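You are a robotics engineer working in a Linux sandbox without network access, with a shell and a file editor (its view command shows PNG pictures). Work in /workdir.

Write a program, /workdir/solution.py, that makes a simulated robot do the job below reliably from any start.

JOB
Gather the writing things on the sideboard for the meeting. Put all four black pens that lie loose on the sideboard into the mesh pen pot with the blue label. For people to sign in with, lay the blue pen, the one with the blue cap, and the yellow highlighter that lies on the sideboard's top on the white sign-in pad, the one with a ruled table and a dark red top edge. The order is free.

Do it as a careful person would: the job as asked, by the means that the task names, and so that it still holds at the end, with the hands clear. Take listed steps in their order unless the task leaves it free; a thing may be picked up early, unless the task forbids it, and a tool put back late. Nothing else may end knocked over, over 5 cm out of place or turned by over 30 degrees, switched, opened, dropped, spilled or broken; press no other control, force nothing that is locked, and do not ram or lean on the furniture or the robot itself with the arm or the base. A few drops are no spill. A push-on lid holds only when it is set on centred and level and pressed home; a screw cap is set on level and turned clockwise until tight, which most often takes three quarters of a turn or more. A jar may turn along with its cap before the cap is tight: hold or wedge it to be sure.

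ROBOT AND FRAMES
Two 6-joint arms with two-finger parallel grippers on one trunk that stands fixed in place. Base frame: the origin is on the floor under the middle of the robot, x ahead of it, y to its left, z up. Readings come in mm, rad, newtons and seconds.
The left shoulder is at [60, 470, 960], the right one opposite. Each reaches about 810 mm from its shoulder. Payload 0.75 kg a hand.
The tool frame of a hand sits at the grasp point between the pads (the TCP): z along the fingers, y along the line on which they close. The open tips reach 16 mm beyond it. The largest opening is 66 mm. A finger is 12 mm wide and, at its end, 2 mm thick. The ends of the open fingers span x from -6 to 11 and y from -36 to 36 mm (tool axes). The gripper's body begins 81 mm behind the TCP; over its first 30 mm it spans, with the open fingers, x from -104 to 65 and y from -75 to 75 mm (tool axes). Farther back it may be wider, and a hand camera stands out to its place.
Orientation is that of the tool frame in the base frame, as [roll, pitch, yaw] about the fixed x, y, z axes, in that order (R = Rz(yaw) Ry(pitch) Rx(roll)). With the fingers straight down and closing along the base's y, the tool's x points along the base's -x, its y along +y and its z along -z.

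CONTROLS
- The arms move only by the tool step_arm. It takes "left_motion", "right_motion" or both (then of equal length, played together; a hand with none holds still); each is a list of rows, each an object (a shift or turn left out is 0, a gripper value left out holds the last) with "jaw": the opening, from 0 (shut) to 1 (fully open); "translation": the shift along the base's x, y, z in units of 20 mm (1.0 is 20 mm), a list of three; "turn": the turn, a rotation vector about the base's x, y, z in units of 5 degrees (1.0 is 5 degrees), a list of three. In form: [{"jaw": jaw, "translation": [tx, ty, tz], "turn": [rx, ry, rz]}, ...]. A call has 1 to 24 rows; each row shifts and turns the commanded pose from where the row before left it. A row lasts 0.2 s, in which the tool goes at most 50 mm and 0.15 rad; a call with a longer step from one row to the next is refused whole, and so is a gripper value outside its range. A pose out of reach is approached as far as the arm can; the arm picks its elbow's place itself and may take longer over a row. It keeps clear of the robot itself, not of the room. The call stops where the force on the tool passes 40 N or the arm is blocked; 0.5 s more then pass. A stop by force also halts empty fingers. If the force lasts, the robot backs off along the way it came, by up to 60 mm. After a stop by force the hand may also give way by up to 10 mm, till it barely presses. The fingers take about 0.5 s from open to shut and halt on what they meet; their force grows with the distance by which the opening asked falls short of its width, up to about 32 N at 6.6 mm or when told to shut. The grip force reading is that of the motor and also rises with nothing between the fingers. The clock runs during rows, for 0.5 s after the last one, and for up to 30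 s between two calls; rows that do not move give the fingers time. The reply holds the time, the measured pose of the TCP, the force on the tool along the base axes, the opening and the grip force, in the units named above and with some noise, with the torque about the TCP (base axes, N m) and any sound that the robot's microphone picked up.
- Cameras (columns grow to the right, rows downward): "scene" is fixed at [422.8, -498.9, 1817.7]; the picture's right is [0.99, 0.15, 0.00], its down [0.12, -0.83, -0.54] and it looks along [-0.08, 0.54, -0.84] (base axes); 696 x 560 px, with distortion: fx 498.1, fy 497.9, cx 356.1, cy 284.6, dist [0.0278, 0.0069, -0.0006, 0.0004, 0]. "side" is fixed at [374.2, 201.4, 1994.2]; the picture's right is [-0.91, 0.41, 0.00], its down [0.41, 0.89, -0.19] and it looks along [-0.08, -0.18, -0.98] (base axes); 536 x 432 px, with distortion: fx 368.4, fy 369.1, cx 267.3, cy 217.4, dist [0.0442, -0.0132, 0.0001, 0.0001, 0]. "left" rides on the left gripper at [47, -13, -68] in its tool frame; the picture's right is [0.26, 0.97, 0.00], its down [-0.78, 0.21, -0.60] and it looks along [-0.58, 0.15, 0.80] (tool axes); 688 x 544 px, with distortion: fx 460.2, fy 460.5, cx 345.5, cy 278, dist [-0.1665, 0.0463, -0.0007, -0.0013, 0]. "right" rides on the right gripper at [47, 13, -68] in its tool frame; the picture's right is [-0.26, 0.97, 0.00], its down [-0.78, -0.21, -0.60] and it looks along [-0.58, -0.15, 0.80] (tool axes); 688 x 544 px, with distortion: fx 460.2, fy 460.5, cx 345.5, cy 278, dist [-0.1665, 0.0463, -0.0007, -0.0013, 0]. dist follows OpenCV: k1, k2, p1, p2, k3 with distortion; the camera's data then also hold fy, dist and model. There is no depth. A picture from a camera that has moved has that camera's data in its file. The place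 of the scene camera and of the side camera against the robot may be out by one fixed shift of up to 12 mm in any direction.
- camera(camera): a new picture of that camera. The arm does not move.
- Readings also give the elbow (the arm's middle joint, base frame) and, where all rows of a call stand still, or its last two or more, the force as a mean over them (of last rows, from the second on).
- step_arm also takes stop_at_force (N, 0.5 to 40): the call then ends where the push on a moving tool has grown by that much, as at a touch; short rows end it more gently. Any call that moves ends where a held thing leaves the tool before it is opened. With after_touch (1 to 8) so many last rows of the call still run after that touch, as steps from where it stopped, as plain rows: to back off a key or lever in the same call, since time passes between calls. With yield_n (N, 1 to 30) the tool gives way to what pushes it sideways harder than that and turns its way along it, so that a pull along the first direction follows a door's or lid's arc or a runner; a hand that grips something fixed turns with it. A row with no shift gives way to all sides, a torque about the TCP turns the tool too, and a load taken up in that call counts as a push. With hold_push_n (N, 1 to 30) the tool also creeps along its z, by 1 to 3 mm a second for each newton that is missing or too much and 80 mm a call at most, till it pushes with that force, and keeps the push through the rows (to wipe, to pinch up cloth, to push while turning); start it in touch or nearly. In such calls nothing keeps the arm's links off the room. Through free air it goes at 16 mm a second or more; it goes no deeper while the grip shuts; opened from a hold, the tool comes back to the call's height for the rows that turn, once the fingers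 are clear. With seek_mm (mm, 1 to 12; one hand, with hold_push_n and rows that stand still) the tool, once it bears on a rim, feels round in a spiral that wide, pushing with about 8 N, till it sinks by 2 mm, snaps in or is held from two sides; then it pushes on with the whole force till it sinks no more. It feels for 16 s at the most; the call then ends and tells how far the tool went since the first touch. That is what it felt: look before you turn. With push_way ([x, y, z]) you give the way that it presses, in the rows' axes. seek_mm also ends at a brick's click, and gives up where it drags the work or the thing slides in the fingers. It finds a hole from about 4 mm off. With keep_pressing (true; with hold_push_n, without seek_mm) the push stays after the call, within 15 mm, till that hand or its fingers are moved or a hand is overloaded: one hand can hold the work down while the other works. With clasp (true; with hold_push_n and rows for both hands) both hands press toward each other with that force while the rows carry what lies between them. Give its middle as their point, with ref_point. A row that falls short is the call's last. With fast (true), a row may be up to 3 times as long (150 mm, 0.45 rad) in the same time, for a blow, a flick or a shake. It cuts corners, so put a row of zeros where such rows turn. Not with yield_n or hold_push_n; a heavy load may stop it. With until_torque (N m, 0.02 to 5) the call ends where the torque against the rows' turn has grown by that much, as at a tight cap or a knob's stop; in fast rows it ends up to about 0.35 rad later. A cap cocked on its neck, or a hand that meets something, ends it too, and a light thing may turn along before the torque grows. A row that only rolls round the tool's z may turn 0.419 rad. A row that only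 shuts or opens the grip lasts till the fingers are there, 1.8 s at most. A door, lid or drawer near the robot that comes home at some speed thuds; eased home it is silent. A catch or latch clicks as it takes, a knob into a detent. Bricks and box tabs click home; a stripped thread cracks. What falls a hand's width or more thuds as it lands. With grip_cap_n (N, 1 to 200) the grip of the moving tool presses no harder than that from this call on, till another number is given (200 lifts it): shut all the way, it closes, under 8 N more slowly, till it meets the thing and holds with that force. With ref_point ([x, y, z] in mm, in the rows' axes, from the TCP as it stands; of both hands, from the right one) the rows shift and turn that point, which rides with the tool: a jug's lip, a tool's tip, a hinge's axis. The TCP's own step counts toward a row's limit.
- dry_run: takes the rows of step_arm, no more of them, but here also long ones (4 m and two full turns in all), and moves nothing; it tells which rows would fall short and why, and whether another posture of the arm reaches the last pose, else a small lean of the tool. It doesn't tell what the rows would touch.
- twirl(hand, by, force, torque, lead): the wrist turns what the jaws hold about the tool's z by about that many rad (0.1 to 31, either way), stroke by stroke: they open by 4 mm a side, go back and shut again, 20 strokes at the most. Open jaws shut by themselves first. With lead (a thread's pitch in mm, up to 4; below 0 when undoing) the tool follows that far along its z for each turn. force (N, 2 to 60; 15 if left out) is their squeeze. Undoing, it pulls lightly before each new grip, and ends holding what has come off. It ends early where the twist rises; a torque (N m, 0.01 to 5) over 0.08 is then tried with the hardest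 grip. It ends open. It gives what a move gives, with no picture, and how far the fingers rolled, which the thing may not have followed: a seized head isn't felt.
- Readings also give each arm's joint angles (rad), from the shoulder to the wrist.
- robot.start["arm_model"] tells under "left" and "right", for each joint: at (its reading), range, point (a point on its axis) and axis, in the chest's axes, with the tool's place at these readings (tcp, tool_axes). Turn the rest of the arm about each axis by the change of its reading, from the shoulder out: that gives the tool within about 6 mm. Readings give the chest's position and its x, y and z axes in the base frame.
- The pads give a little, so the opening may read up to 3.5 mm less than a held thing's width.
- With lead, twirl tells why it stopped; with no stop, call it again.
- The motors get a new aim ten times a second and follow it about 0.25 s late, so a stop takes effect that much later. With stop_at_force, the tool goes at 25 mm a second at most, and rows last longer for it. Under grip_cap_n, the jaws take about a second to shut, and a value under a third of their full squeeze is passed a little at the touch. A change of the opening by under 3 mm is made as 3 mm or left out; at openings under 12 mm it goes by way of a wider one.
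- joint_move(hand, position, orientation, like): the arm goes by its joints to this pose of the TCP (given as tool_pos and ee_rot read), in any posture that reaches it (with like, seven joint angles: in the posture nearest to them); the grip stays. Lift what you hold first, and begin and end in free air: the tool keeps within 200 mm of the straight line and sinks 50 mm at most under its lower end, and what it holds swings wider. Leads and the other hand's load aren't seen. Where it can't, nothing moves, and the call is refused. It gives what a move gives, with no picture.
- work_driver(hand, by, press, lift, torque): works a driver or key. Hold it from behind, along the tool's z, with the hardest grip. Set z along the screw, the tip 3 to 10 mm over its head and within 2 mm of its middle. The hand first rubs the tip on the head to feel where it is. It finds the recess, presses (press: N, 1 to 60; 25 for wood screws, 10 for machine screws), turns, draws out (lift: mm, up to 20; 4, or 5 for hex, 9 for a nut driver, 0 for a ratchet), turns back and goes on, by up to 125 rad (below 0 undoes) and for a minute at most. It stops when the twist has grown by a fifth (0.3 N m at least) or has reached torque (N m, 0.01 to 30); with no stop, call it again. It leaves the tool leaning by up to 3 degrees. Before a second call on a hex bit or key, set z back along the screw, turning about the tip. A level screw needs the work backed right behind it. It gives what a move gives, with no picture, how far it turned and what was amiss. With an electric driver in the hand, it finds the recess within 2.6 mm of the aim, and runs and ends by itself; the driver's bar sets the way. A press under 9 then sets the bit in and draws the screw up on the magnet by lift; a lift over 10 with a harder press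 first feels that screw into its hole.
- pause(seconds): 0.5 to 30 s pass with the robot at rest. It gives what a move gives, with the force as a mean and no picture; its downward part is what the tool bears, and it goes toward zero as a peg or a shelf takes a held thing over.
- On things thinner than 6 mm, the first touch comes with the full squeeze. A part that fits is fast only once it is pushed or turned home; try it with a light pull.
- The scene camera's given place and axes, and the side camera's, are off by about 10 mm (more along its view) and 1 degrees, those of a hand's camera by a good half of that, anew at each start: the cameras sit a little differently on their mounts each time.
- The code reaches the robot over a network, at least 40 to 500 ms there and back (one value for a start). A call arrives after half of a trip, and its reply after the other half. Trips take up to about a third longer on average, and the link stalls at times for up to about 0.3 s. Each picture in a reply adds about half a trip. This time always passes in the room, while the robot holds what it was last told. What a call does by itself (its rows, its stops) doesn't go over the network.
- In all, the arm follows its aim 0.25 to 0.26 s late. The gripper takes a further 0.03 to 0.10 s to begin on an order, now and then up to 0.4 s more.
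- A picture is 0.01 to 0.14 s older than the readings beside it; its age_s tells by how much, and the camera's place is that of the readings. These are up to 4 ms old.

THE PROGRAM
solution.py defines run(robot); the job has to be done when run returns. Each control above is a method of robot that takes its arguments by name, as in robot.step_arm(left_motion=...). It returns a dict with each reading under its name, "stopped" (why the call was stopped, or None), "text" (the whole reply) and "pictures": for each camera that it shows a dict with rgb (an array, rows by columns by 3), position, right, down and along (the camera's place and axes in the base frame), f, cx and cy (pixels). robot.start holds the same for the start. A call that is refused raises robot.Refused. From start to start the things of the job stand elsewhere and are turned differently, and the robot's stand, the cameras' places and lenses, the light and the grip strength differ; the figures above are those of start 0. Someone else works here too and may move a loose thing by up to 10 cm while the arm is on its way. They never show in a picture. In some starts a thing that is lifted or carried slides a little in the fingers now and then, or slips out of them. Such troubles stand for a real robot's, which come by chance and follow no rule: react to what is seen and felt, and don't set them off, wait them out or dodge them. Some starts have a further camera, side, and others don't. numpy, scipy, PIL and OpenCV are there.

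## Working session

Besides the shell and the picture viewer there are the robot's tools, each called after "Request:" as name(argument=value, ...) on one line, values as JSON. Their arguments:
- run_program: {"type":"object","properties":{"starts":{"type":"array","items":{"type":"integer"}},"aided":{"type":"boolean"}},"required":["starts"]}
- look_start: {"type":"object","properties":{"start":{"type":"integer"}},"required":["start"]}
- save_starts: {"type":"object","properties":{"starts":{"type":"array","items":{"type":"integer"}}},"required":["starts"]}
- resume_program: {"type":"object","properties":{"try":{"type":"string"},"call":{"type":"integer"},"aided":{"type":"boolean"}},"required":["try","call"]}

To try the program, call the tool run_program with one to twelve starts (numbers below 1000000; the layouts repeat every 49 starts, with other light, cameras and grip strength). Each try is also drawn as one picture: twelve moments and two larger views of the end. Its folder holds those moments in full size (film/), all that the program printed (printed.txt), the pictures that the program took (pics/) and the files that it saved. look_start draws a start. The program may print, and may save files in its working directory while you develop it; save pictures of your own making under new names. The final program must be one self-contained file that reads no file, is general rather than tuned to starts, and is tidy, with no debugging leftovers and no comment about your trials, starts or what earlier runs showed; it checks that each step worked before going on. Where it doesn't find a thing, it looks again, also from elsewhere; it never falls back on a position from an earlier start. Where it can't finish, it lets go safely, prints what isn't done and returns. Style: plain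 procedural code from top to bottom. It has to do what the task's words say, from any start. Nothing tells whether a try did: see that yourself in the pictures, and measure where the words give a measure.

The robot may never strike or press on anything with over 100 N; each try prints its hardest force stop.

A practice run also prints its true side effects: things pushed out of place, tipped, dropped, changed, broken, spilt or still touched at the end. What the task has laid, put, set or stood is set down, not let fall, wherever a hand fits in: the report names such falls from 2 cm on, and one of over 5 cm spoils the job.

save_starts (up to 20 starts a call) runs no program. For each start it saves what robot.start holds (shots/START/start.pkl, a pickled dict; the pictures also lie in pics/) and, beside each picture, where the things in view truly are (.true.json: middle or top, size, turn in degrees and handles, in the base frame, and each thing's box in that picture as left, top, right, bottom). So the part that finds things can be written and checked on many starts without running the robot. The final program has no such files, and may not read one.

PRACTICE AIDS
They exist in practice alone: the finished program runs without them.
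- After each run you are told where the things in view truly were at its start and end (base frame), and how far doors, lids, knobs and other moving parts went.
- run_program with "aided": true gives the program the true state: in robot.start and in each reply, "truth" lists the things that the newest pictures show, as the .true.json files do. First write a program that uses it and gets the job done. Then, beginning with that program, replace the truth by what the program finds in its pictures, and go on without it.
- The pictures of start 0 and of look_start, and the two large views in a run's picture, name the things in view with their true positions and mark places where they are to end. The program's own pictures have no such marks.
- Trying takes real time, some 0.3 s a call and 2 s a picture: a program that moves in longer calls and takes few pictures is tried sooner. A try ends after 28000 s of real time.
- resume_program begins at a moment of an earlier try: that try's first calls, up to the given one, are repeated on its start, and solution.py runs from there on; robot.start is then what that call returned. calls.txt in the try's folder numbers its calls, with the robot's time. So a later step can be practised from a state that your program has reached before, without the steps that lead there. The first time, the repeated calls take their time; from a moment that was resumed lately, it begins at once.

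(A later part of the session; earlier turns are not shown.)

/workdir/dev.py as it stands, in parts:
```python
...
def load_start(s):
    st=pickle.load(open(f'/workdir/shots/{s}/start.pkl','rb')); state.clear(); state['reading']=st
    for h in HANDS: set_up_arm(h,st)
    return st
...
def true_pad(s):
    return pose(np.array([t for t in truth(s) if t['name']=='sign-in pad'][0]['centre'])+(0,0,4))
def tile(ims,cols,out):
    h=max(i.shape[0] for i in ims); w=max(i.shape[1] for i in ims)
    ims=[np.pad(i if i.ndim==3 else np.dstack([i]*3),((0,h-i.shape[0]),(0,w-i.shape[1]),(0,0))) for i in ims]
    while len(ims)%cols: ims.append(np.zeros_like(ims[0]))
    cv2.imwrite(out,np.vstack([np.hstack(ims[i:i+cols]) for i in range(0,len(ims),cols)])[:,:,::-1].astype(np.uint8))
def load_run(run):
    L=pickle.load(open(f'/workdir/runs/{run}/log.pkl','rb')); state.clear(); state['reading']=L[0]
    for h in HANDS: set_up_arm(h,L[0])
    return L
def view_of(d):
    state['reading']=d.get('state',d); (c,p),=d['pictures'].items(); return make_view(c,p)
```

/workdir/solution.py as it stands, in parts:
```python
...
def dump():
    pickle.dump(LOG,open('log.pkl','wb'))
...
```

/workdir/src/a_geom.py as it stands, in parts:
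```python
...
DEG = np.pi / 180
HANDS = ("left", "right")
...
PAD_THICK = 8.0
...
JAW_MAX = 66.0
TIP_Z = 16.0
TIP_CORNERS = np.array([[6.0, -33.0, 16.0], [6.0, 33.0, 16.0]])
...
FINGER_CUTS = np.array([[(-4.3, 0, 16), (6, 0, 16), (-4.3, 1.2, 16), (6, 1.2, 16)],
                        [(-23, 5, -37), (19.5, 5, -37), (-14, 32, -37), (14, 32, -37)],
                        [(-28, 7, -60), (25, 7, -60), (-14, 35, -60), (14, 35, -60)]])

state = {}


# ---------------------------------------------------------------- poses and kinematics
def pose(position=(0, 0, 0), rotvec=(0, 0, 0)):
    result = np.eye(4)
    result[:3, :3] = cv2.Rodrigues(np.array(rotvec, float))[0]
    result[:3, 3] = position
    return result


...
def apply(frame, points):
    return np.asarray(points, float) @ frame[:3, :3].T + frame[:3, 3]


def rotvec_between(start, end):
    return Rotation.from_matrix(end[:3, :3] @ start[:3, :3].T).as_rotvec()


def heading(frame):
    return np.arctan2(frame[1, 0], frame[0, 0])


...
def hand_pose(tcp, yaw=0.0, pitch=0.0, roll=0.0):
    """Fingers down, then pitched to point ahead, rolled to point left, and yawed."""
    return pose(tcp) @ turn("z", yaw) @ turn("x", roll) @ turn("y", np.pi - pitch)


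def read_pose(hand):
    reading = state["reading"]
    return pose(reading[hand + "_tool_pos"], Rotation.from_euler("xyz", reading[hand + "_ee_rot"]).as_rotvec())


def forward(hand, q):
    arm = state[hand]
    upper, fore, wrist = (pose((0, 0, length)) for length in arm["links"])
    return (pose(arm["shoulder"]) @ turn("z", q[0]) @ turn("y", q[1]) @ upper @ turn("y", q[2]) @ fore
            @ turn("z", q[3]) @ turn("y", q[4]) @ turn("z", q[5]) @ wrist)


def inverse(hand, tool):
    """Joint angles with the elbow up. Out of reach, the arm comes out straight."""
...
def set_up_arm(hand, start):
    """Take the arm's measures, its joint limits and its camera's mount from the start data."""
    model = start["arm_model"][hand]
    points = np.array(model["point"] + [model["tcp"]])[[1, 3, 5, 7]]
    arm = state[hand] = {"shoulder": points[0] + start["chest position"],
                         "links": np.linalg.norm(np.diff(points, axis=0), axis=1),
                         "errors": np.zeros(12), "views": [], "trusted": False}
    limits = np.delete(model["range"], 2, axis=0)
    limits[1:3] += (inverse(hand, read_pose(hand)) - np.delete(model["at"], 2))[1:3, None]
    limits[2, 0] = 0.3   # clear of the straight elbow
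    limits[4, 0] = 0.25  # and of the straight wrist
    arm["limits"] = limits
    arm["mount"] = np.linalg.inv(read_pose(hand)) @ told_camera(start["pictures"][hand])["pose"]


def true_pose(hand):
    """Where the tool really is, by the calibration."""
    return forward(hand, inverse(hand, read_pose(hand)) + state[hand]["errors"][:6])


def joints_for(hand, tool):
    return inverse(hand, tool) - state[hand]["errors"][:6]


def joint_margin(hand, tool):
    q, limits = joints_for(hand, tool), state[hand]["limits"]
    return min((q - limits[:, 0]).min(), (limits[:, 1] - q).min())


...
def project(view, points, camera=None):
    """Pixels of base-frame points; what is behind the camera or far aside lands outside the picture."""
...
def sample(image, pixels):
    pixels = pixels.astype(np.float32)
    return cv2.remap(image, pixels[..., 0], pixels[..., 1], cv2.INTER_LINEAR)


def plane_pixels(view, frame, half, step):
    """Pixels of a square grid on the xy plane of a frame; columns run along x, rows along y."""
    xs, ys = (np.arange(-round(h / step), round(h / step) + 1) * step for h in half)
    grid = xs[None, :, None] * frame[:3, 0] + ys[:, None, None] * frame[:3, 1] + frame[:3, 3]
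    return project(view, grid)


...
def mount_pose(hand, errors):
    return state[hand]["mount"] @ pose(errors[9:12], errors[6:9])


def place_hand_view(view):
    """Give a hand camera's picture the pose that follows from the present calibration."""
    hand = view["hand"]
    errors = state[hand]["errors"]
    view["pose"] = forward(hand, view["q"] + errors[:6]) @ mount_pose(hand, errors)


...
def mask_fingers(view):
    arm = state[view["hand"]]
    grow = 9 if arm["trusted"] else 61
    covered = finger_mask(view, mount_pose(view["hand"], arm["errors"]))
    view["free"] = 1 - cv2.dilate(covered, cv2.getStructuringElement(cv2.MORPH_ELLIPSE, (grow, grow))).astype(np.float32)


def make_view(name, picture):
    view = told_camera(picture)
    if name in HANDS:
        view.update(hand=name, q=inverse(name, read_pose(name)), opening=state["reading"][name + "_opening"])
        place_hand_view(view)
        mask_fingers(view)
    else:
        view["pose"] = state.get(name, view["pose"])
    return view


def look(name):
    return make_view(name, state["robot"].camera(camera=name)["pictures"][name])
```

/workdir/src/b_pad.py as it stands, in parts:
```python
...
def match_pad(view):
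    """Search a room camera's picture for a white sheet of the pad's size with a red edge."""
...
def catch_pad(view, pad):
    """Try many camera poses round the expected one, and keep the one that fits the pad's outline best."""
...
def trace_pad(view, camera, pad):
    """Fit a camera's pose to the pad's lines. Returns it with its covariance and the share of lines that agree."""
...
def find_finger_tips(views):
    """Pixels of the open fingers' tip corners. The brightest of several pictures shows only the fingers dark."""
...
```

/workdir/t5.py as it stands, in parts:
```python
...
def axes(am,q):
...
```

```bash
cd /workdir; python - <<'E'
s=open('/workdir/src/a_geom.py').read()
s=s.replace('''        view.update(hand=name, q=inverse(name, read_pose(name)), opening=state["reading"][name + "_opening"])
''','''        tool = view["pose"] @ np.linalg.inv(state[name]["mount"])
        view.update(hand=name, q=inverse(name, tool), opening=state["reading"][name + "_opening"])
''')
s=s.replace('''"errors": np.zeros(12), "views": [], "trusted": False}''','''"errors": np.zeros(12), "play": np.zeros(6), "views": [], "tips": None}''')
s=s.replace('''    grow = 9 if arm["trusted"] else 61''','''    grow = 61 if arm["tips"] is None else 9''')
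s=s.replace('''
state = {}
''','''# The rest of the hand as boxes: rail, bracket, body and camera.
HAND_BOXES = [((-19, -78, -104), (24, 78, -78)), ((-104, -24, -138), (-32, 24, -100)),
              ((-32, -30, -200), (24, 30, -104)), ((24, -26, -104), (65, 26, -70))]
# Half of the band within which friction holds each joint still.
JOINT_PLAY = np.array([3.5, 16.0, 11.0, 4.0, 8.0, 3.5]) / 1000

state = {}


class Trouble(Exception):
    """A step that didn't work."""
''')
open('/workdir/src/a_geom.py','w').write(s)
E
cat > src/c_move.py <<'E'
# ---------------------------------------------------------------- moving

def play(hand, rows, **options):
    """Play rows on one arm. Returns why it was stopped, or None."""
    for first in range(0, len(rows), 24):
        state["reading"] = state["robot"].step_arm(**{hand + "_motion": rows[first:first + 24]}, **options)
        if state["reading"]["stopped"]:
            return state["reading"]["stopped"]
    return None


def rows_along(path, pace):
    """Rows that follow a finely spaced path of poses by at most pace mm each."""
    lengths = [max(np.linalg.norm(b[:3, 3] - a[:3, 3]) / pace, np.linalg.norm(rotvec_between(a, b)) / 0.11, 1e-6)
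               for a, b in zip(path, path[1:])]
    done = np.r_[0, np.cumsum(lengths)]
    stops = [path[i] for i in np.searchsorted(done, np.linspace(0, done[-1], int(done[-1]) + 2) - 1e-9)]
    return [{"translation": ((b[:3, 3] - a[:3, 3]) / 20).tolist(), "turn": (rotvec_between(a, b) / (5 * DEG)).tolist()}
            for a, b in zip(stops, stops[1:])]


def straight_path(start, end, count):
    shift, rotvec = end[:3, 3] - start[:3, 3], rotvec_between(start, end)
    return [pose(start[:3, 3] + t * shift, t * rotvec) @ pose(-start[:3, 3]) @ start for t in np.linspace(0, 1, count)]


def joint_path(hand, start, end, count):
    return [forward(hand, q) for q in np.linspace(inverse(hand, start), inverse(hand, end), count)]


def move(hand, tool, pace=30.0, straight=True, jaw=None, **options):
    """Bring the tool to a true pose, and lead each joint by its friction. Returns why it was stopped, or None."""
    arm, start = state[hand], read_pose(hand)
    now, goal = inverse(hand, start), joints_for(hand, tool)
    near = straight_path(start, forward(hand, goal), 5)[-2] if straight else start
    way = np.clip((goal - inverse(hand, near)) / (0.0004 if straight else 0.0016), -1, 1)
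    lead = (np.sign(way) * JOINT_PLAY - arm["play"]) * abs(way)
    end = forward(hand, np.clip(goal + lead, *arm["limits"].T))
    rows = rows_along(straight_path(start, end, 201) if straight else joint_path(hand, start, end, 401), pace)
    if jaw is not None:
        rows[0]["jaw"] = jaw / JAW_MAX
    stopped = play(hand, rows + [{}], **options)
    moved = inverse(hand, read_pose(hand)) - now
    held = np.clip(arm["play"] + goal + lead - now - moved, -JOINT_PLAY, JOINT_PLAY)
    arm["play"] = np.where((abs(moved) > 0.002) & (abs(way) == 1), way * JOINT_PLAY, held)
    return stopped


def hand_points(opening):
    """Points all over the hand, in its tool frame."""
    boxes = [np.stack(np.meshgrid(*[np.linspace(a, b, 2 + int((b - a) / 18)) for a, b in zip(*box)]), -1).reshape(-1, 3)
             for box in HAND_BOXES]
    fingers = (np.linspace(FINGER_CUTS[0], FINGER_CUTS[1], 6).reshape(-1, 3), FINGER_CUTS[2])
    fingers = np.concatenate(fingers) + (0, opening / 2, 0)
    return np.concatenate(boxes + [fingers, fingers * (1, -1, 1)])


def viewing_pose(hand, target, distance, yaw, pitch, roll=0.0):
    """The tool's pose in which its camera sees the target between the fingertips, from that distance."""
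    camera = state[hand]["mount"][:3, 3]
    ray = np.array([0, 0, TIP_Z]) - camera
    return hand_pose(target, yaw, pitch, roll) @ pose(-camera - ray * distance / np.linalg.norm(ray))


def bearing(hand, point):
    offset = np.asarray(point)[:2] - state[hand]["shoulder"][:2]
    return np.arctan2(offset[1], offset[0])


E
cat > src/d_calib.py <<'E'
# ---------------------------------------------------------------- calibration

def pose_gap(first, second):
    """Shift and turn from the first pose to the second, in the first one's axes."""
    gap = np.linalg.inv(first) @ second
    return np.r_[gap[:3, 3], cv2.Rodrigues(gap[:3, :3])[0].ravel()]


def fit_calibration():
    """Fit both arms' joint offsets and camera mounts, and the pad's pose, to all traced views and the fingertips."""
    spread = np.r_[np.tile([0.02, 0.03, 0.03, 0.05, 0.05, 0.06] + [0.012] * 3 + [5.0] * 3, 2), 60, 60, 60, 0.2]

    def pad_of(x):
        return state["first pad"] @ pose(x[24:27], (0, 0, x[27]))

    def misfit(x):
        parts, pad = [x / spread], pad_of(x)
        for hand, errors in zip(HANDS, (x[:12], x[12:24])):
            arm, mount = state[hand], mount_pose(hand, errors)
            parts += [view["weight"] @ pose_gap(pad @ view["over pad"], forward(hand, view["q"] + errors[:6]) @ mount)
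                      for view in arm["views"]]
            if arm["tips"] is not None:
                parts.append((project(arm["views"][0], TIP_CORNERS, mount) - arm["tips"]).ravel())
        return np.concatenate(parts)

    shift = pose_gap(state["first pad"], state["pad"])[[0, 1, 2, 5]]
    fit = least_squares(misfit, np.r_[state["left"]["errors"], state["right"]["errors"], shift],
                        x_scale=spread, loss="soft_l1", f_scale=2.5, max_nfev=12)
    state["left"]["errors"], state["right"]["errors"], state["pad"] = fit.x[:12], fit.x[12:24], pad_of(fit.x)
    state["table"] = state["pad"][2, 3] - PAD_THICK
    for view in state["left"]["views"] + state["right"]["views"]:
        place_hand_view(view)


def view_misfit(view):
    return np.linalg.norm(view["weight"] @ pose_gap(state["pad"] @ view["over pad"], view["pose"]))


def note_pad(view, camera):
    """Trace the pad in a hand camera's picture, and keep the picture for the calibration if the lines agree."""
    camera, covariance, share = trace_pad(view, camera, state["pad"])
    if share < 0.8:
        return False
    covariance = covariance + np.diag([0.8 ** 2] * 3 + [(0.2 * DEG) ** 2] * 3)
    view["weight"] = np.linalg.inv(np.linalg.cholesky(covariance))
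    view["over pad"] = np.linalg.inv(state["pad"]) @ camera
    state[view["hand"]]["views"].append(view)
    return True


def calibration_poses(hand, count):
    """Reachable poses that look at the pad from high enough, as different from each other as may be."""
    middle = state["pad"][:3, 3]
    ahead, points = bearing(hand, middle), hand_points(JAW_MAX)
    options = [viewing_pose(hand, middle, distance, ahead + yaw * DEG, pitch * DEG, roll * DEG)
               for distance, pitch, yaw, roll in itertools.product(
                   (330, 260, 400), (0, 10, -15, 20, -30, 30), (0, -25, 25, -50, 50), (0, -18, 18))]
    options = [tool for tool in options
               if joint_margin(hand, tool) > 0.08 and apply(tool, points)[:, 2].min() > state["table"] + 115]
    if not options:
        raise Trouble(f"the {hand} arm can't look at the pad")
    joints = np.array([inverse(hand, tool) for tool in options]) * (2, 2, 2, 1, 1.5, 0.7)
    chosen = [0]
    while len(chosen) < count:
        chosen.append(np.linalg.norm(joints[:, None] - joints[chosen], axis=2).min(1).argmax())
    order = [chosen.pop(0)]
    while chosen:
        order.append(chosen.pop(np.linalg.norm(joints[chosen] - joints[order[-1]], axis=1).argmin()))
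    return [options[i] for i in order]


E
cat > src/z_wrap.py <<'E'


import builtins, pickle, time, traceback
np.set_printoptions(linewidth=200, suppress=True, precision=2)
LOG = []
_out = open("out.txt", "w")
def dbg(*a):
    builtins.print(f"[{len(LOG)-1} t{state.get('reading', {}).get('t', 0):.0f}]", *a, file=_out, flush=True)
def print(*a):
    dbg("PRINT", *a); builtins.print(*a)
def snapshot():
    import copy
    s = {k: copy.deepcopy(v) for k, v in state.items() if k not in ("robot", "reading", "left", "right") and "view" not in k}
    for h in HANDS:
        if h in state: s[h] = {k: copy.deepcopy(v) for k, v in state[h].items() if "view" not in k}
    return s
class Proxy:
    def __init__(self, robot):
        self.robot, self.start, self.Refused = robot, robot.start, robot.Refused
        LOG.append(dict(robot.start, call="start")); self.truth = robot.start.get("truth")
    def __getattr__(self, name):
        def call(**kw):
            r = getattr(self.robot, name)(**kw)
            d = dict(r, call=name, kw=kw)
            if r.get("truth"): self.truth = r["truth"]
            if name == "camera":
                d["state"] = {k: v for k, v in state["reading"].items() if k not in ("pictures", "truth", "text")}
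                d["snap"] = snapshot()
            LOG.append(d)
            if name == "step_arm":
                extra = [l for l in r["text"].split("\n") if "reach" in l or "sound" in l or "stop" in l.lower()]
                if extra or r["stopped"]: dbg("   !", r["stopped"], extra)
            return r
        return call
_move = move
def move(hand, tool, *a, **k):
    r = _move(hand, tool, *a, **k)
    t = true_pose(hand); rd = state["reading"]
    dbg("move", hand, tool[:3, 3].round(1), "err", (t[:3, 3] - tool[:3, 3]).round(1), "dq", ((inverse(hand, t) - inverse(hand, tool)) * 1000).round().astype(int),
        "F", np.round(rd[hand + "_contact_force"]).astype(int), "open", rd[hand + "_opening"])
    return r
_run = run
def run(robot):
    try:
        _run(Proxy(robot))
    except Exception:
        dbg(traceback.format_exc()); raise
    finally:
        LOG.append({"call": "end", "snap": snapshot(), "views": {h: [{k: v for k, v in w.items() if k not in ("rgb", "log", "free")} for w in state[h]["views"]] for h in HANDS}})
        pickle.dump(LOG, open("log.pkl", "wb"))
E
cat > x1.py <<'E'
def run(robot):
    state.update(robot=robot, reading=robot.start)
    for hand in HANDS:
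        set_up_arm(hand, robot.start)
    view = make_view("scene", robot.start["pictures"]["scene"])
    state["pad"] = state["first pad"] = match_pad(view)
    state["table"] = 900
    dbg("pad", state["pad"][:3, 3], heading(state["pad"]) / DEG)
    for hand in ("right", "left"):
        home = read_pose(hand)
        for tool in calibration_poses(hand, 16):
            move(hand, tool, straight=False)
            view = look(hand)
            ok = note_pad(view, catch_pad(view, state["pad"]))
            dbg("dq pic", (view["q"] - inverse(hand, read_pose(hand))) * 1000)
            if ok:
                m = view_misfit(view)
                if len(state[hand]["views"]) == 4:
                    state[hand]["tips"] = find_finger_tips(state[hand]["views"])
                fit_calibration()
                dbg("misfit", round(m, 1), round(view_misfit(view), 1), state["pad"][:3, 3], state[hand]["errors"][:9] * 1000, state[hand]["errors"][9:])
            else:
                dbg("not traced")
        if hand == "right":
            p = apply(state["pad"], (-95, -154, 0))
            move(hand, hand_pose(p + (0, 0, 130), 0, 35 * DEG), straight=False)
            for rep in range(3):
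                for dz, dy in ((70, 0), (50, 0), (38, 0), (30, 0), (30, 1.5), (30, -1.5), (30, 0)):
                    move(hand, hand_pose(p + (0, dy + 10 * rep, dz), 0, 35 * DEG), pace=15)
            move(hand, hand_pose(p + (0, 0, 150), 0, 35 * DEG))
        move(hand, hand_pose((300, state[hand]["shoulder"][1] * 0.85, 1180)), straight=False)
E
cat > build.sh <<'E'
#!/bin/bash
# usage: build.sh [extra.py]  -> development build with logging
cd /workdir; cat src/[a-y]_*.py $1 src/z_wrap.py > solution.py; python -m py_compile solution.py
E
chmod +x build.sh; ./build.sh x1.py
cat > t18.py <<'E'
from dev import *
seen=set()
for s in range(40):
    p=true_pad(s); k=tuple(p[:2,3].round())
    if k in seen: continue
    seen.add(k); st=load_start(s); state['pad']=p; state['table']=900
    for h in HANDS:
        T=calibration_poses(h,6); Q=np.array([inverse(h,t) for t in T]); print(s,k,h,Q.min(0),Q.max(0))
E
python t18.py
```

```text
0 (np.float64(510.0), np.float64(-21.0)) left [-1.39 -0.06  0.42 -0.6   0.81 -1.59] [-0.29  0.67  1.8   0.54  1.7   0.91]
0 (np.float64(510.0), np.float64(-21.0)) right [ 0.18 -0.17  0.57 -0.45  0.82 -1.7 ] [1.32 0.68 1.89 0.54 1.81 1.05]
1 (np.float64(560.0), np.float64(-71.0)) left [-1.31  0.16  0.4  -0.59  0.83 -1.42] [-0.36  0.82  1.55  0.45  1.59  1.52]
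1 (np.float64(560.0), np.float64(-71.0)) right [ 0.07 -0.16  0.53 -0.45  0.82 -1.7 ] [1.21 0.7  1.88 0.54 1.82 1.05]
4 (np.float64(610.0), np.float64(-121.0)) left [-1.13  0.4   0.4  -0.43  0.9  -0.67] [-0.44  0.89  1.24  0.46  1.41  1.39]
4 (np.float64(610.0), np.float64(-121.0)) right [-0.02 -0.12  0.41 -0.48  0.81 -1.68] [1.01 0.77 1.85 0.54 1.87 1.53]
5 (np.float64(510.0), np.float64(-121.0)) left [-1.4   0.18  0.51 -0.59  0.83 -1.41] [-0.46  0.81  1.52  0.45  1.6   1.51]
5 (np.float64(510.0), np.float64(-121.0)) right [-0.04 -0.4   0.53 -0.54  0.9  -1.58] [1.36 0.63 2.05 0.52 1.98 1.68]
9 (np.float64(560.0), np.float64(-121.0)) left [-1.17  0.28  0.46 -0.59  0.84 -0.78] [-0.44  0.91  1.41  0.35  1.66  1.46]
9 (np.float64(560.0), np.float64(-121.0)) right [-0.03 -0.26  0.53 -0.53  0.84 -1.5 ] [1.26 0.78 1.96 0.52 1.83 1.69]
12 (np.float64(510.0), np.float64(-71.0)) left [-1.39  0.06  0.52 -0.52  0.81 -1.52] [-0.35  0.8   1.67  0.52  1.7   1.3 ]
12 (np.float64(510.0), np.float64(-71.0)) right [ 0.1  -0.29  0.6  -0.54  0.85 -1.01] [1.38 0.74 1.98 0.6  1.8  1.7 ]
38 (np.float64(560.0), np.float64(-21.0)) left [-1.3   0.04  0.61 -0.52  0.81 -1.51] [-0.25  0.75  1.69  0.52  1.67  1.32]
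38 (np.float64(560.0), np.float64(-21.0)) right [ 0.2  -0.05  0.53 -0.54  0.81 -0.9 ] [1.29 0.7  1.78 0.6  1.67 1.57]
```

Request:
run_program(starts=[4,12])

```text
start 4: the program ran to its end; ended at 166 s after 90 calls; force stops 0; side effects: none; picture: runs/006_start4/film.png
truly, at the start (base frame, mm): gel pen middle [580.0, -326.0, 905.0], turned 88.0 degrees; blue-labelled pen pot middle [504.0, -427.0, 949.0], turned -59.0 degrees; gel pen middle [569.0, -311.0, 905.0], turned 90.0 degrees; gel pen middle [549.0, -287.0, 905.0], turned 90.0 degrees; gel pen middle [563.0, -275.0, 905.0], turned 91.0 degrees; gel pen middle [497.0, -3.0, 905.0], turned -90.0 degrees; sign-in pad middle [610.0, -121.0, 904.0], turned -90.0 degrees; highlighter middle [491.0, 297.0, 908.0], turned -90.0 degrees; highlighter cap middle [443.0, 297.0, 909.0], turned -90.0 degrees; start key middle [612.0, 501.0, 919.0], slid to -0.0 (shut 0.0, open 2.0); second key middle [612.0, 520.0, 919.0], slid to -0.0 (shut 0.0, open 2.0); minute key middle [612.0, 538.0, 919.0], slid to -0.0 (shut 0.0, open 2.0); digital timer middle [620.0, 520.0, 909.0], turned -90.0 degrees; left drawer middle [543.0, 484.0, 788.0], slid to 36.0 (shut 0.0, open 230.0)
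truly, at the end (base frame, mm): gel pen middle [580.0, -326.0, 905.0], turned 88.0 degrees; blue-labelled pen pot middle [504.0, -427.0, 949.0], turned -59.0 degrees; gel pen middle [569.0, -311.0, 905.0], turned 90.0 degrees; gel pen middle [549.0, -287.0, 905.0], turned 90.0 degrees; gel pen middle [563.0, -275.0, 905.0], turned 91.0 degrees; gel pen middle [497.0, -3.0, 905.0], turned -90.0 degrees; sign-in pad middle [610.0, -121.0, 904.0], turned -90.0 degrees; highlighter middle [491.0, 297.0, 908.0], turned -90.0 degrees; highlighter cap middle [443.0, 297.0, 909.0], turned -90.0 degrees; guest sign middle [677.0, -451.0, 1029.0], turned -90.0 degrees; chair sign middle [677.0, -451.0, 1014.0], turned -90.0 degrees; observer sign middle [677.0, -451.0, 998.0], turned -90.0 degrees; pen cap middle [611.0, -287.0, 906.0], turned 90.0 degrees; staff sign middle [677.0, -451.0, 983.0], turned -90.0 degrees; printed paper slip middle [517.0, -608.0, 881.0], its own corners [[500.0, -583.0, 880.0], [500.0, -633.0, 880.0], [534.0, -633.0, 880.0], [534.0, -583.0, 880.0]], 100% lying open; digital timer middle [620.0, 520.0, 909.0], turned -90.0 degrees
truly, parts that move: start key slides from 0 (shut) to 2 (open) mm: -0 at the start, -0 to -0 on the way, -0 at the end; second key slides from 0 (shut) to 2 (open) mm: -0 at the start, -0 to -0 on the way, -0 at the end; minute key slides from 0 (shut) to 2 (open) mm: -0 at the start, -0 to -0 on the way, -0 at the end; left drawer slides from 0 (shut) to 230 (open) mm: 36 at the start, 36 to 36 on the way, 36 at the end

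start 12: the program ran to its end; ended at 144 s after 89 calls; force stops 0; side effects: none; picture: runs/006_start12/film.png
truly, at the start (base frame, mm): gel pen middle [480.0, -276.0, 905.0], turned 88.0 degrees; blue-labelled pen pot middle [406.0, -406.0, 949.0], turned -177.0 degrees; gel pen middle [469.0, -261.0, 905.0], turned 90.0 degrees; gel pen middle [449.0, -237.0, 905.0], turned 90.0 degrees; gel pen middle [463.0, -225.0, 905.0], turned 91.0 degrees; gel pen middle [397.0, 47.0, 905.0], turned -90.0 degrees; sign-in pad middle [510.0, -71.0, 904.0], turned -90.0 degrees; highlighter middle [391.0, 347.0, 908.0], turned -90.0 degrees; highlighter cap middle [343.0, 347.0, 909.0], turned -90.0 degrees; guest sign middle [577.0, -401.0, 1029.0], turned -90.0 degrees; chair sign middle [577.0, -401.0, 1014.0], turned -90.0 degrees; start key middle [512.0, 551.0, 919.0], slid to -0.0 (shut 0.0, open 2.0); second key middle [512.0, 570.0, 919.0], slid to -0.0 (shut 0.0, open 2.0); observer sign middle [577.0, -401.0, 998.0], turned -90.0 degrees; pen cap middle [511.0, -237.0, 906.0], turned 90.0 degrees; minute key middle [512.0, 588.0, 919.0], slid to -0.0 (shut 0.0, open 2.0)
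truly, at the end (base frame, mm): gel pen middle [480.0, -276.0, 905.0], turned 88.0 degrees; blue-labelled pen pot middle [406.0, -406.0, 949.0], turned -177.0 degrees; gel pen middle [469.0, -261.0, 905.0], turned 90.0 degrees; gel pen middle [449.0, -237.0, 905.0], turned 90.0 degrees; gel pen middle [463.0, -225.0, 905.0], turned 91.0 degrees; gel pen middle [397.0, 47.0, 905.0], turned -90.0 degrees; sign-in pad middle [510.0, -71.0, 904.0], turned -90.0 degrees; highlighter middle [391.0, 347.0, 908.0], turned -90.0 degrees; highlighter cap middle [343.0, 347.0, 909.0], turned -90.0 degrees; guest sign middle [577.0, -401.0, 1029.0], turned -90.0 degrees; chair sign middle [577.0, -401.0, 1014.0], turned -90.0 degrees; observer sign middle [577.0, -401.0, 998.0], turned -90.0 degrees; staff sign middle [577.0, -401.0, 983.0], turned -90.0 degrees; speaker sign middle [577.0, -401.0, 967.0], turned -90.0 degrees; minute taker sign middle [577.0, -401.0, 951.0], turned -90.0 degrees; printed paper slip middle [417.0, -558.0, 881.0], its own corners [[400.0, -533.0, 880.0], [400.0, -583.0, 880.0], [434.0, -583.0, 880.0], [434.0, -533.0, 880.0]], 100% lying open
truly, parts that move: start key slides from 0 (shut) to 2 (open) mm: -0 at the start, -0 to -0 on the way, -0 at the end; second key slides from 0 (shut) to 2 (open) mm: -0 at the start, -0 to -0 on the way, -0 at the end; minute key slides from 0 (shut) to 2 (open) mm: -0 at the start, -0 to -0 on the way, -0 at the end
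```

```bash
cd /workdir; grep -v "dq pic" runs/006_start4/out.txt | cut -c1-190; grep "dq pic" runs/006_start4/out.txt | head -5
```

```text
[0 t0] pad [ 643. -123.  900.] 0.0
[2 t7] move right [ 529.1 -220.3 1096.2] err [ 1.5  3.2 -7.7] dq [  4   6  16  -1 -19   1] F [-18 -12 -10] open 66.0
[3 t7] misfit 48.9 2.1 [ 613.01 -133.33  914.02] [ -1.13  -4.14  -6.61 -68.48 -26.43  -8.01   1.03  -2.77  -2.41] [-0.11  0.02  0.21]
[4 t12] move right [ 455.  -187.3 1146.8] err [ 0.5 -0.3  1.3] dq [   5   53 -100  -16   75    6] F [ -5  -5 -12] open 66.0
[5 t12] misfit 9.5 0.3 [ 620.46 -137.65  908.95] [  0.01   3.07   2.63 -80.04 -19.09  51.75  -2.73  -4.36  -0.24] [-1.51  2.67  1.25]
[6 t15] move right [ 453.3 -179.7 1147.3] err [ 1.2  0.5 -7.2] dq [  9  -3  27 -24 -22  14] F [22 15 15] open 66.0
[7 t15] misfit 2.4 0.3 [ 620.99 -139.04  908.89] [  0.28   6.61  -5.44 -85.09 -14.54  65.16  -0.21  -2.18   1.31] [0.13 2.33 1.27]
[8 t18] move right [ 405.7 -105.9 1109.3] err [-4.6  1.5  1. ] dq [ 14 -15  23 -11 -14  -6] F [-7 -9 -2] open 66.0
[9 t18] misfit 3.0 1.2 [ 625.75 -138.57  906.21] [  0.53  10.67  -2.97 -90.42 -19.9   69.04  -1.    -2.18   8.43] [1.27 3.96 3.49]
[10 t22] move right [ 491.4 -101.7 1093.7] err [ 0.7 -2.7  4.2] dq [-4 -8  1  0  0  0] F [-21 -18 -14] open 66.0
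[11 t22] misfit 3.4 2.6 [ 625.44 -139.82  906.18] [  0.61   9.06  -0.51 -90.98 -19.67  70.96  -2.    -1.95   8.62] [1.25 3.85 3.4 ]
[12 t25] move right [ 386.8  -46.5 1069.9] err [ 0.1 -0.5 -2.3] dq [  3   6  -1 -11   7  -8] F [12 21  8] open 66.0
[13 t25] misfit 2.2 1.8 [ 625.18 -140.33  907.03] [  0.64   7.76  -0.26 -91.72 -18.75  72.07  -1.78  -0.98   8.88] [1.14 3.88 3.32]
[14 t29] move right [ 388.7 -153.9 1086.4] err [-0.5 -2.4  1.2] dq [-22  14 -38  51  44 -20] F [12 16  6] open 66.0
[15 t29] misfit 1.7 1.3 [ 624.78 -140.69  907.3 ] [  0.66   5.67   2.07 -91.9  -18.49  73.15  -1.84  -0.92   8.91] [1.13 3.87 3.3 ]
[16 t32] move right [ 471.  -188.8 1064.4] err [ 4.5 -1.6  2.6] dq [-11   2  -9   8  -6  -2] F [-16 -10  -7] open 66.0
[17 t32] misfit 1.0 0.8 [ 624.89 -140.53  907.15] [  0.66   6.86   0.79 -92.03 -18.08  73.58  -1.86  -0.56   9.02] [1.09 3.87 3.27]
[18 t37] move right [ 498.1 -296.4 1122.1] err [-1.3  0.9 -1.7] dq [ -8  16 -21  26  32 -11] F [ 0  1 -9] open 66.0
[19 t37] misfit 3.3 2.2 [ 625.72 -139.86  906.49] [  0.66  11.95  -4.64 -92.79 -18.05  74.9   -1.45  -0.75   8.88] [1.1  3.89 3.16]
[20 t40] move right [ 502.8 -350.7 1069.9] err [-5.3 -3.4  1.4] dq [ -2 -27  29 -14 -12  23] F [2 1 6] open 66.0
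[21 t40] misfit 1.7 0.9 [ 625.46 -140.48  907.25] [  0.71  11.09  -6.22 -93.16 -15.58  75.97  -1.32  -1.01   8.79] [1.14 3.89 3.19]
[22 t44] move right [ 559.8 -380.1 1065.4] err [ 2.5 -0.3  0.1] dq [  3  12 -23 -11   9  11] F [-12   1  -3] open 66.0
[23 t44] misfit 2.5 1.9 [ 625.34 -140.85  907.56] [  0.74  10.76  -6.83 -93.55 -15.09  77.23  -0.91  -1.41   8.6 ] [1.17 3.93 3.12]
[24 t48] move right [ 532.5 -331.2 1111.7] err [1.  0.6 1.4] dq [  3   9 -22  -5   9   8] F [-28  -3 -17] open 66.0
[25 t48] misfit 1.5 1.3 [ 625.2  -140.92  907.56] [  0.75  10.35  -6.49 -93.44 -14.95  77.33  -0.93  -1.5    8.53] [1.19 3.94 3.09]
[26 t51] move right [ 458.9 -320.8 1065.4] err [-2.6 -1.3 -4.2] dq [  0  -8  22  -1 -13 -13] F [17  2  5] open 66.0
[27 t51] misfit 1.9 1.6 [ 625.02 -141.03  907.89] [  0.75   9.83  -6.31 -93.48 -14.76  77.66  -1.01  -1.56   8.47] [1.19 3.93 3.01]
[28 t54] move right [ 425.6 -258.5 1086.4] err [-1.6  3.8  2.2] dq [ 15   7 -16 -11  19  10] F [ 2  1 -7] open 66.0
[29 t54] misfit 1.8 1.5 [ 624.73 -141.13  908.15] [  0.75   8.75  -5.26 -93.49 -14.68  78.    -0.99  -1.59   8.38] [1.2  3.93 2.93]
[30 t57] move right [ 418.3 -293.2 1044.7] err [-2.7 -0.7  1. ] dq [  4 -13  13  -6  -8  16] F [14  8  5] open 66.0
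[31 t57] misfit 1.9 1.6 [ 624.5  -141.22  908.35] [  0.75   7.92  -4.34 -93.51 -14.8   78.45  -1.03  -1.71   8.25] [1.21 3.93 2.84]
[32 t61] move right [ 367.4 -182.3 1044.7] err [0.3 0.  2. ] dq [ 10   3  -4 -26  12   5] F [ -7 -13  -6] open 66.0
[33 t61] not traced
[34 t64] move right [ 525.1 -292.4 1038.3] err [-0.2  3.4 -1.7] dq [ 12   7  -3 -17   4  32] F [-14  -6  -4] open 66.0
[35 t66] move right [ 525.1 -292.4  978.3] err [-0.8 -4.3 -0.9] dq [ -9  -5   8   8  -1 -13] F [1 2 6] open 66.0
[36 t68] move right [ 525.1 -292.4  958.3] err [-0.   0.7 -0.6] dq [ 0 -1  4  2 -9 -9] F [-1 -1  5] open 66.0
[37 t70] move right [ 525.1 -292.4  946.3] err [-0.5  0.2 -0.6] dq [ 3  1 -1 -5  5  7] F [3 0 7] open 66.0
[38 t71] move right [ 525.1 -292.4  938.3] err [-0.3 -0.   0.9] dq [  0  -1  -4   7   7 -10] F [2 3 7] open 66.0
[39 t72] move right [ 525.1 -290.9  938.3] err [-0.8  0.8 -1.8] dq [ 2  2  4 -4 -4  9] F [3 2 7] open 66.0
[40 t74] move right [ 525.1 -293.9  938.3] err [ 0.4  0.6 -2.7] dq [ 1  7 -1 -5 -2  6] F [ 9  5 -5] open 66.0
[41 t75] move right [ 525.1 -292.4  938.3] err [1.1 0.7 3.1] dq [  2   2 -16   6  20  -2] F [  0  -1 -10] open 66.0
[42 t77] move right [ 525.1 -282.4  978.3] err [ 1.4  0.  -0.1] dq [-2  2 -1 -1 -6  0] F [  1  -1 -10] open 66.0
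[43 t79] move right [ 525.1 -282.4  958.3] err [-1.6  1.   1.7] dq [  0  -9   9   8 -10 -13] F [2 2 6] open 66.0
[44 t80] move right [ 525.1 -282.4  946.3] err [ 0.1 -1.1  0.5] dq [ 0  0 -3 -1  8 -2] F [3 2 7] open 66.0
[45 t82] move right [ 525.1 -282.4  938.3] err [-0.6 -0.3 -0.9] dq [  0  -3  11  -9 -13  11] F [3 2 8] open 66.0
[46 t83] move right [ 525.1 -280.9  938.3] err [ 0.9 -0.4  1.5] dq [ -1   3 -13   8  17  -6] F [-14  -8  -2] open 66.0
[47 t84] move right [ 525.1 -283.9  938.3] err [-0.7 -0.6 -4.6] dq [  0   5   9 -10 -11   5] F [15 10 -1] open 66.0
[48 t86] move right [ 525.1 -282.4  938.3] err [ 0.  -0.4  0.3] dq [ 1  1 -4  0  8  6] F [  0  -1 -10] open 66.0
[49 t88] move right [ 525.1 -272.4  978.3] err [ 0.2 -0.3 -0.2] dq [-3  0 -1  8 -1 -2] F [  0   0 -10] open 66.0
[50 t89] move right [ 525.1 -272.4  958.3] err [-0.6 -0.5  2.9] dq [  2 -10  10 -16  -8   9] F [3 1 6] open 66.0
[51 t91] move right [ 525.1 -272.4  946.3] err [ 1.2 -0.  -0.8] dq [-3  3 -1  3 -6 -2] F [3 2 8] open 66.0
[52 t92] move right [ 525.1 -272.4  938.3] err [-0.9  0.4  0. ] dq [ 1  0 -2  9  6 -7] F [3 1 7] open 66.0
[53 t94] move right [ 525.1 -270.9  938.3] err [0.9 1.3 1. ] dq [ 1  1 -3  1 -3  0] F [-13  -8   0] open 66.0
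[54 t95] move right [ 525.1 -273.9  938.3] err [ 0.4 -1.1 -2.9] dq [-2  6 -1  1  1 -3] F [14  8 -3] open 66.0
[55 t96] move right [ 525.1 -272.4  938.3] err [-0.4 -0.2  0.5] dq [ 1 -2  1 -2  2  6] F [ 1 -1 -8] open 66.0
[56 t98] move right [ 525.1 -292.4 1058.3] err [3.1 2.4 0.4] dq [  1  16 -26   4  16   0] F [  0   1 -10] open 66.0
[57 t102] move right [ 300.  -399.5 1180. ] err [ 7.   0.1 13.5] dq [-18  29 -75  15  29   7] F [ 2  2 -6] open 66.0
[58 t107] move left [ 464.2   -9.8 1041.6] err [ -0.1  -0.5 -11.1] dq [ -2  -3  41   3 -32  -5] F [-8 12 -2] open 66.0
[59 t107] misfit 32.4 0.3 [ 615.37 -125.87  908.23] [-16.33   3.87  -8.09  63.92  17.55   7.82   2.6    4.19   4.71] [-3.57  2.91  2.16]
[60 t110] move left [ 464.2   -9.8 1041.6] err [-0.9  1.2  7.4] dq [  1   0 -26  -3  26   4] F [-20  22 -11] open 66.0
[61 t110] misfit 0.6 0.3 [ 615.16 -125.53  908.23] [-17.27   3.49  -7.01  65.43  17.89   5.75   2.56   4.04   4.39] [-3.26  2.96  2.02]
[62 t113] move left [ 464.2   -9.8 1041.6] err [ 1.7  0.4 -2.5] dq [ 3  5 -1 -2 -2  0] F [ 3 -4  7] open 66.0
[63 t113] misfit 0.6 0.4 [ 615.11 -125.45  908.23] [-18.05   3.42  -7.17  66.23  18.28   4.88   2.53   3.99   4.22] [-2.99  2.78  2.08]
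[64 t116] move left [ 464.2   -9.8 1041.6] err [-0.3  1.4 -7.5] dq [-2  7  6  9  7 -4] F [ 14 -14   7] open 66.0
[65 t116] misfit 0.3 0.3 [ 611.24 -119.26  908.23] [-20.34  10.45  -9.26  72.59  12.03  -4.17   4.24   7.94   1.03] [-2.    2.16 -6.92]
[66 t119] move left [ 464.2   -9.8 1041.6] err [ 2.7 -1.4 -3.2] dq [  3  12 -10  -5  -4   3] F [-6  7 -9] open 66.0
[67 t119] misfit 0.8 0.6 [ 611.14 -119.11  908.23] [-20.4    9.83  -8.7   72.46  12.4   -4.36   4.2    8.21   1.1 ] [-2.03  2.15 -6.92]
[68 t122] move left [ 464.2   -9.8 1041.6] err [-1.8  1.4 -9.8] dq [-2  7 11  5  8 -1] F [ 22 -23   7] open 66.0
[69 t122] misfit 0.6 0.5 [ 611.1  -119.05  908.23] [-20.37   9.58  -8.55  72.35  12.84  -4.31   3.97   8.22   1.08] [-2.03  2.13 -6.92]
[70 t125] move left [ 439.8  -50.5 1043.9] err [ 2.2 -2.7  9.2] dq [-12   7 -34  43   4 -29] F [-9 14 -2] open 66.0
[71 t125] misfit 1.3 1.0 [ 611.18 -119.19  908.23] [-21.     8.97  -7.36  73.95  10.83  -5.65   5.66   7.34   1.  ] [-1.93  2.3  -6.94]
[72 t128] move left [ 386.   -25.2 1080.8] err [-1.1 -1.2 -6.9] dq [-2  8  5 -3  0 -6] F [ 15 -22   7] open 66.0
[73 t128] misfit 1.4 1.0 [ 611.7  -119.9   908.13] [-20.82  13.44 -14.94  73.81  13.33  -4.21   6.35   6.83   0.93] [-1.86  2.38 -6.97]
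[74 t132] move left [ 417.6   28.  1077.6] err [-1.5  4.6  0.1] dq [ 15   6 -20 -37  45  26] F [  7 -10   0] open 66.0
[75 t132] misfit 1.0 0.9 [ 611.66 -119.78  908.1 ] [-20.93  12.48 -13.24  74.08  12.78  -4.5    6.53   6.69   0.91] [-1.85  2.39 -6.95]
[76 t136] move left [ 380.5   -6.3 1057.8] err [-1.3 -1.2  9.4] dq [ -4 -17   6   6 -15   8] F [-2  7  0] open 66.0
[77 t136] misfit 1.6 1.4 [ 611.67 -119.68  908.02] [-20.96  12.94 -14.39  74.72  14.36  -4.84   6.33   5.83   0.59] [-1.75  2.36 -6.92]
[78 t139] move left [ 457.8   48.3 1099.1] err [-1.3 -0.8 -2.6] dq [ -1  -7  21  -6 -14  -2] F [-17  19 -13] open 66.0
[79 t139] misfit 1.6 1.1 [ 611.69 -119.62  907.96] [-21.72  13.45 -15.31  77.41  15.48  -7.25   6.99   3.59   0.01] [-1.49  2.44 -6.96]
[80 t143] move left [ 495.5   19.1 1043.9] err [ 3.1 -0.1 -0.6] dq [ -1  10 -18  16   3 -16] F [-21  16  -8] open 66.0
[81 t143] misfit 1.3 1.2 [ 611.61 -119.47  907.97] [-21.82  12.57 -14.16  77.35  15.53  -7.28   6.52   3.84  -0.02] [-1.52  2.37 -6.89]
[82 t147] move left [ 508.5   99.6 1077.6] err [-1.3  1.7 -6.4] dq [  8  21 -20 -19  37   2] F [ 22 -15   6] open 66.0
[83 t147] misfit 1.8 1.5 [ 611.73 -119.62  908.05] [-21.96  11.77 -13.15  77.88  14.62  -7.2    7.54   3.62  -0.03] [-1.51  2.44 -6.72]
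[84 t151] move left [ 571.   132.5 1057.8] err [ 0.9 -0.6  5.3] dq [  8 -11  15 -32 -20  17] F [-23  10  -8] open 66.0
[85 t151] misfit 1.8 1.2 [ 611.72 -119.74  908.23] [-22.52  10.63 -11.81  79.08  13.35  -7.97   8.98   3.14  -0.09] [-1.44  2.56 -6.55]
[86 t156] move left [ 457.3   64.7 1080.8] err [-0.1  2.1 -6.8] dq [ -7  10  -6  33  18 -11] F [ 21 -14   8] open 66.0
[87 t156] misfit 1.7 1.6 [ 611.69 -119.64  908.29] [-22.54   9.7  -10.44  79.14  12.96  -7.8    8.87   3.07  -0.17] [-1.44  2.53 -6.48]
[88 t160] move left [ 460.4   84.2 1057.8] err [-0.9  0.9  2.8] dq [ 11   2 -16 -38  25  39] F [ 17 -14   6] open 66.0
[89 t160] misfit 1.1 0.9 [ 611.64 -119.51  908.3 ] [-22.53   8.67  -8.58  79.34  12.12  -7.87   9.01   2.95  -0.17] [-1.44  2.54 -6.48]
[90 t166] move left [ 300.   399.5 1180. ] err [-2.6 -0.7 16.8] dq [-32  15 -75  36  57 -15] F [10 -5  9] open 66.0
[3 t7] dq pic [-0.7   3.94 -9.29  3.1   4.22 -0.51]
[5 t12] dq pic [-1.49  3.38 -8.63  2.33  4.1  -0.48]
[7 t15] dq pic [-1.61  0.63 -1.01  1.44  1.17 -0.16]
[9 t18] dq pic [-0.54 -0.22 -0.1  -0.18  0.44  0.2 ]
[11 t22] dq pic [-0.1  -1.16  1.8   0.35 -1.35  1.43]
```

```bash
cd /workdir; grep -E "misfit|traced" runs/006_start12/out.txt | cut -c1-170 | awk 'NR<=8 || NR>=16 && NR<=24 || NR==32'; cat >> dev.py <<'E'
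def restore(d):
    """State as it was at a logged camera call."""
    for k,v in d['snap'].items():
        if k in HANDS: state[k].update(v)
        else: state[k]=v
def final_views(run,hand=None):
    L=load_run(run); restore(L[-1]); out=[]
    for i,d in enumerate(L):
        if d['call']=='camera' and (hand is None or d['kw']['camera']==hand):
            v=view_of(d); v['i']=i; out.append(v)
    return L,out
def ortho(v,centre,half,step=1.0,z=None):
    fr=pose((centre[0],centre[1],state['table']+5 if z is None else z)); px=plane_pixels(v,fr,half,step)
    im=sample(v['rgb'],px)*(0.4+0.6*sample(v['free'],px))[...,None]
    return np.ascontiguousarray(np.rot90(im[::-1])).astype(np.uint8)
E
cat > t19.py <<'E'
from dev import *
L,vs=final_views('006_start12','right')
tile([cv2.resize(v['rgb'],None,fx=0.5,fy=0.5,interpolation=cv2.INTER_AREA) for v in vs],4,'v/a.png')
tile([np.clip(ortho(v,state['pad'][:2,3]+(-20,-200),(170,170))*1.5,0,255) for v in vs],4,'v/b.png')
E
python t19.py
```

```text
[2 t3] misfit 23.4 0.0 [508.05 -66.27 899.84] [-1.03  0.58  1.67  6.87  6.11  4.2   0.42  0.25  0.43] [-0.11 -0.08 -0.06]
[4 t6] misfit 2.3 0.2 [506.22 -69.82 901.68] [-0.87 -3.97  1.87  8.02 11.6  10.38 -0.74 -0.6   0.5 ] [-1.21 -1.59 -0.61]
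[6 t8] misfit 2.9 0.7 [507.5  -71.22 901.16] [-0.57 -2.91 11.1   1.99  2.47 25.48 -0.56  3.8   4.31] [-0.61 -1.11 -3.38]
[8 t13] misfit 1.8 2.4 [506.25 -70.6  908.25] [-0.7  -5.98  5.94  6.28 10.79 19.07 -3.64  0.22  4.66] [ 0.52  2.16 -5.94]
[10 t15] misfit 1.7 0.7 [506.12 -71.99 908.87] [-0.58 -9.35  8.46  4.43 11.6  25.32 -3.83  1.21  5.02] [ 0.42  2.13 -5.94]
[12 t18] misfit 3.1 1.6 [507.79 -69.95 907.6 ] [-0.61 -0.52  1.11  3.86  9.38 24.64 -3.08  1.49  4.97] [ 0.37  2.21 -6.1 ]
[14 t21] misfit 2.8 1.9 [508.79 -70.   907.7 ] [-0.54  1.87 -1.58  2.36  8.88 27.71 -2.32  2.34  5.15] [ 0.25  2.29 -6.16]
[16 t24] misfit 2.0 1.6 [508.57 -70.31 908.33] [-0.53  0.49 -0.6   2.05  8.89 28.27 -2.16  2.53  5.15] [ 0.23  2.31 -6.28]
[32 t48] misfit 1.5 1.3 [508.46 -70.8  909.01] [-0.52  1.57 -2.11  1.68  9.24 27.97 -2.25  3.34  5.  ] [ 0.07  2.31 -7.07]
[58 t87] misfit 28.8 0.2 [501.74 -63.5  909.05] [ 30.21  -5.91   6.58 -56.42  37.9   46.73   0.44  -5.54  -3.24] [ 4.2  -1.17 -0.94]
[60 t90] misfit 4.4 0.5 [501.61 -63.37 909.08] [ 32.31 -12.92  15.16 -58.89  49.32  48.24 -12.24  -3.51  -1.51] [3.49 0.35 2.09]
[62 t94] misfit 3.8 0.8 [503.54 -65.72 909.33] [ 34.79  -4.52   9.3  -60.61  49.32  55.91 -14.35  -2.8   -1.05] [4.65 2.91 1.54]
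[64 t97] misfit 1.3 1.8 [504.07 -66.95 909.67] [ 35.81 -11.18  16.17 -53.55  52.23  59.27 -18.75  -6.69  -6.1 ] [3.84 4.85 5.22]
[66 t101] misfit 3.5 2.6 [504.   -67.05 909.73] [ 36.31  -7.65  10.44 -54.49  55.7   59.94 -20.62  -5.12  -5.85] [3.7  4.67 5.1 ]
[68 t104] misfit 1.2 0.9 [503.99 -67.17 909.82] [ 35.86  -7.84  10.16 -53.97  55.45  58.8  -20.64  -6.03  -6.14] [3.8  4.67 5.09]
[70 t107] misfit 2.2 1.7 [503.92 -67.24 909.91] [ 35.8   -8.24  10.33 -55.33  55.67  58.75 -19.48  -5.39  -5.86] [3.74 4.77 5.07]
[72 t110] misfit 1.4 1.1 [503.89 -67.34 910.01] [ 35.59  -7.29   8.32 -55.04  56.97  58.13 -20.13  -5.62  -6.01] [3.77 4.7  5.06]
[88 t138] misfit 1.7 1.4 [504.19 -69.15 910.86] [ 30.67  -0.12  -0.17 -56.2   56.67  58.13 -17.89  -2.32  -7.48] [4.11 5.15 3.33]
```

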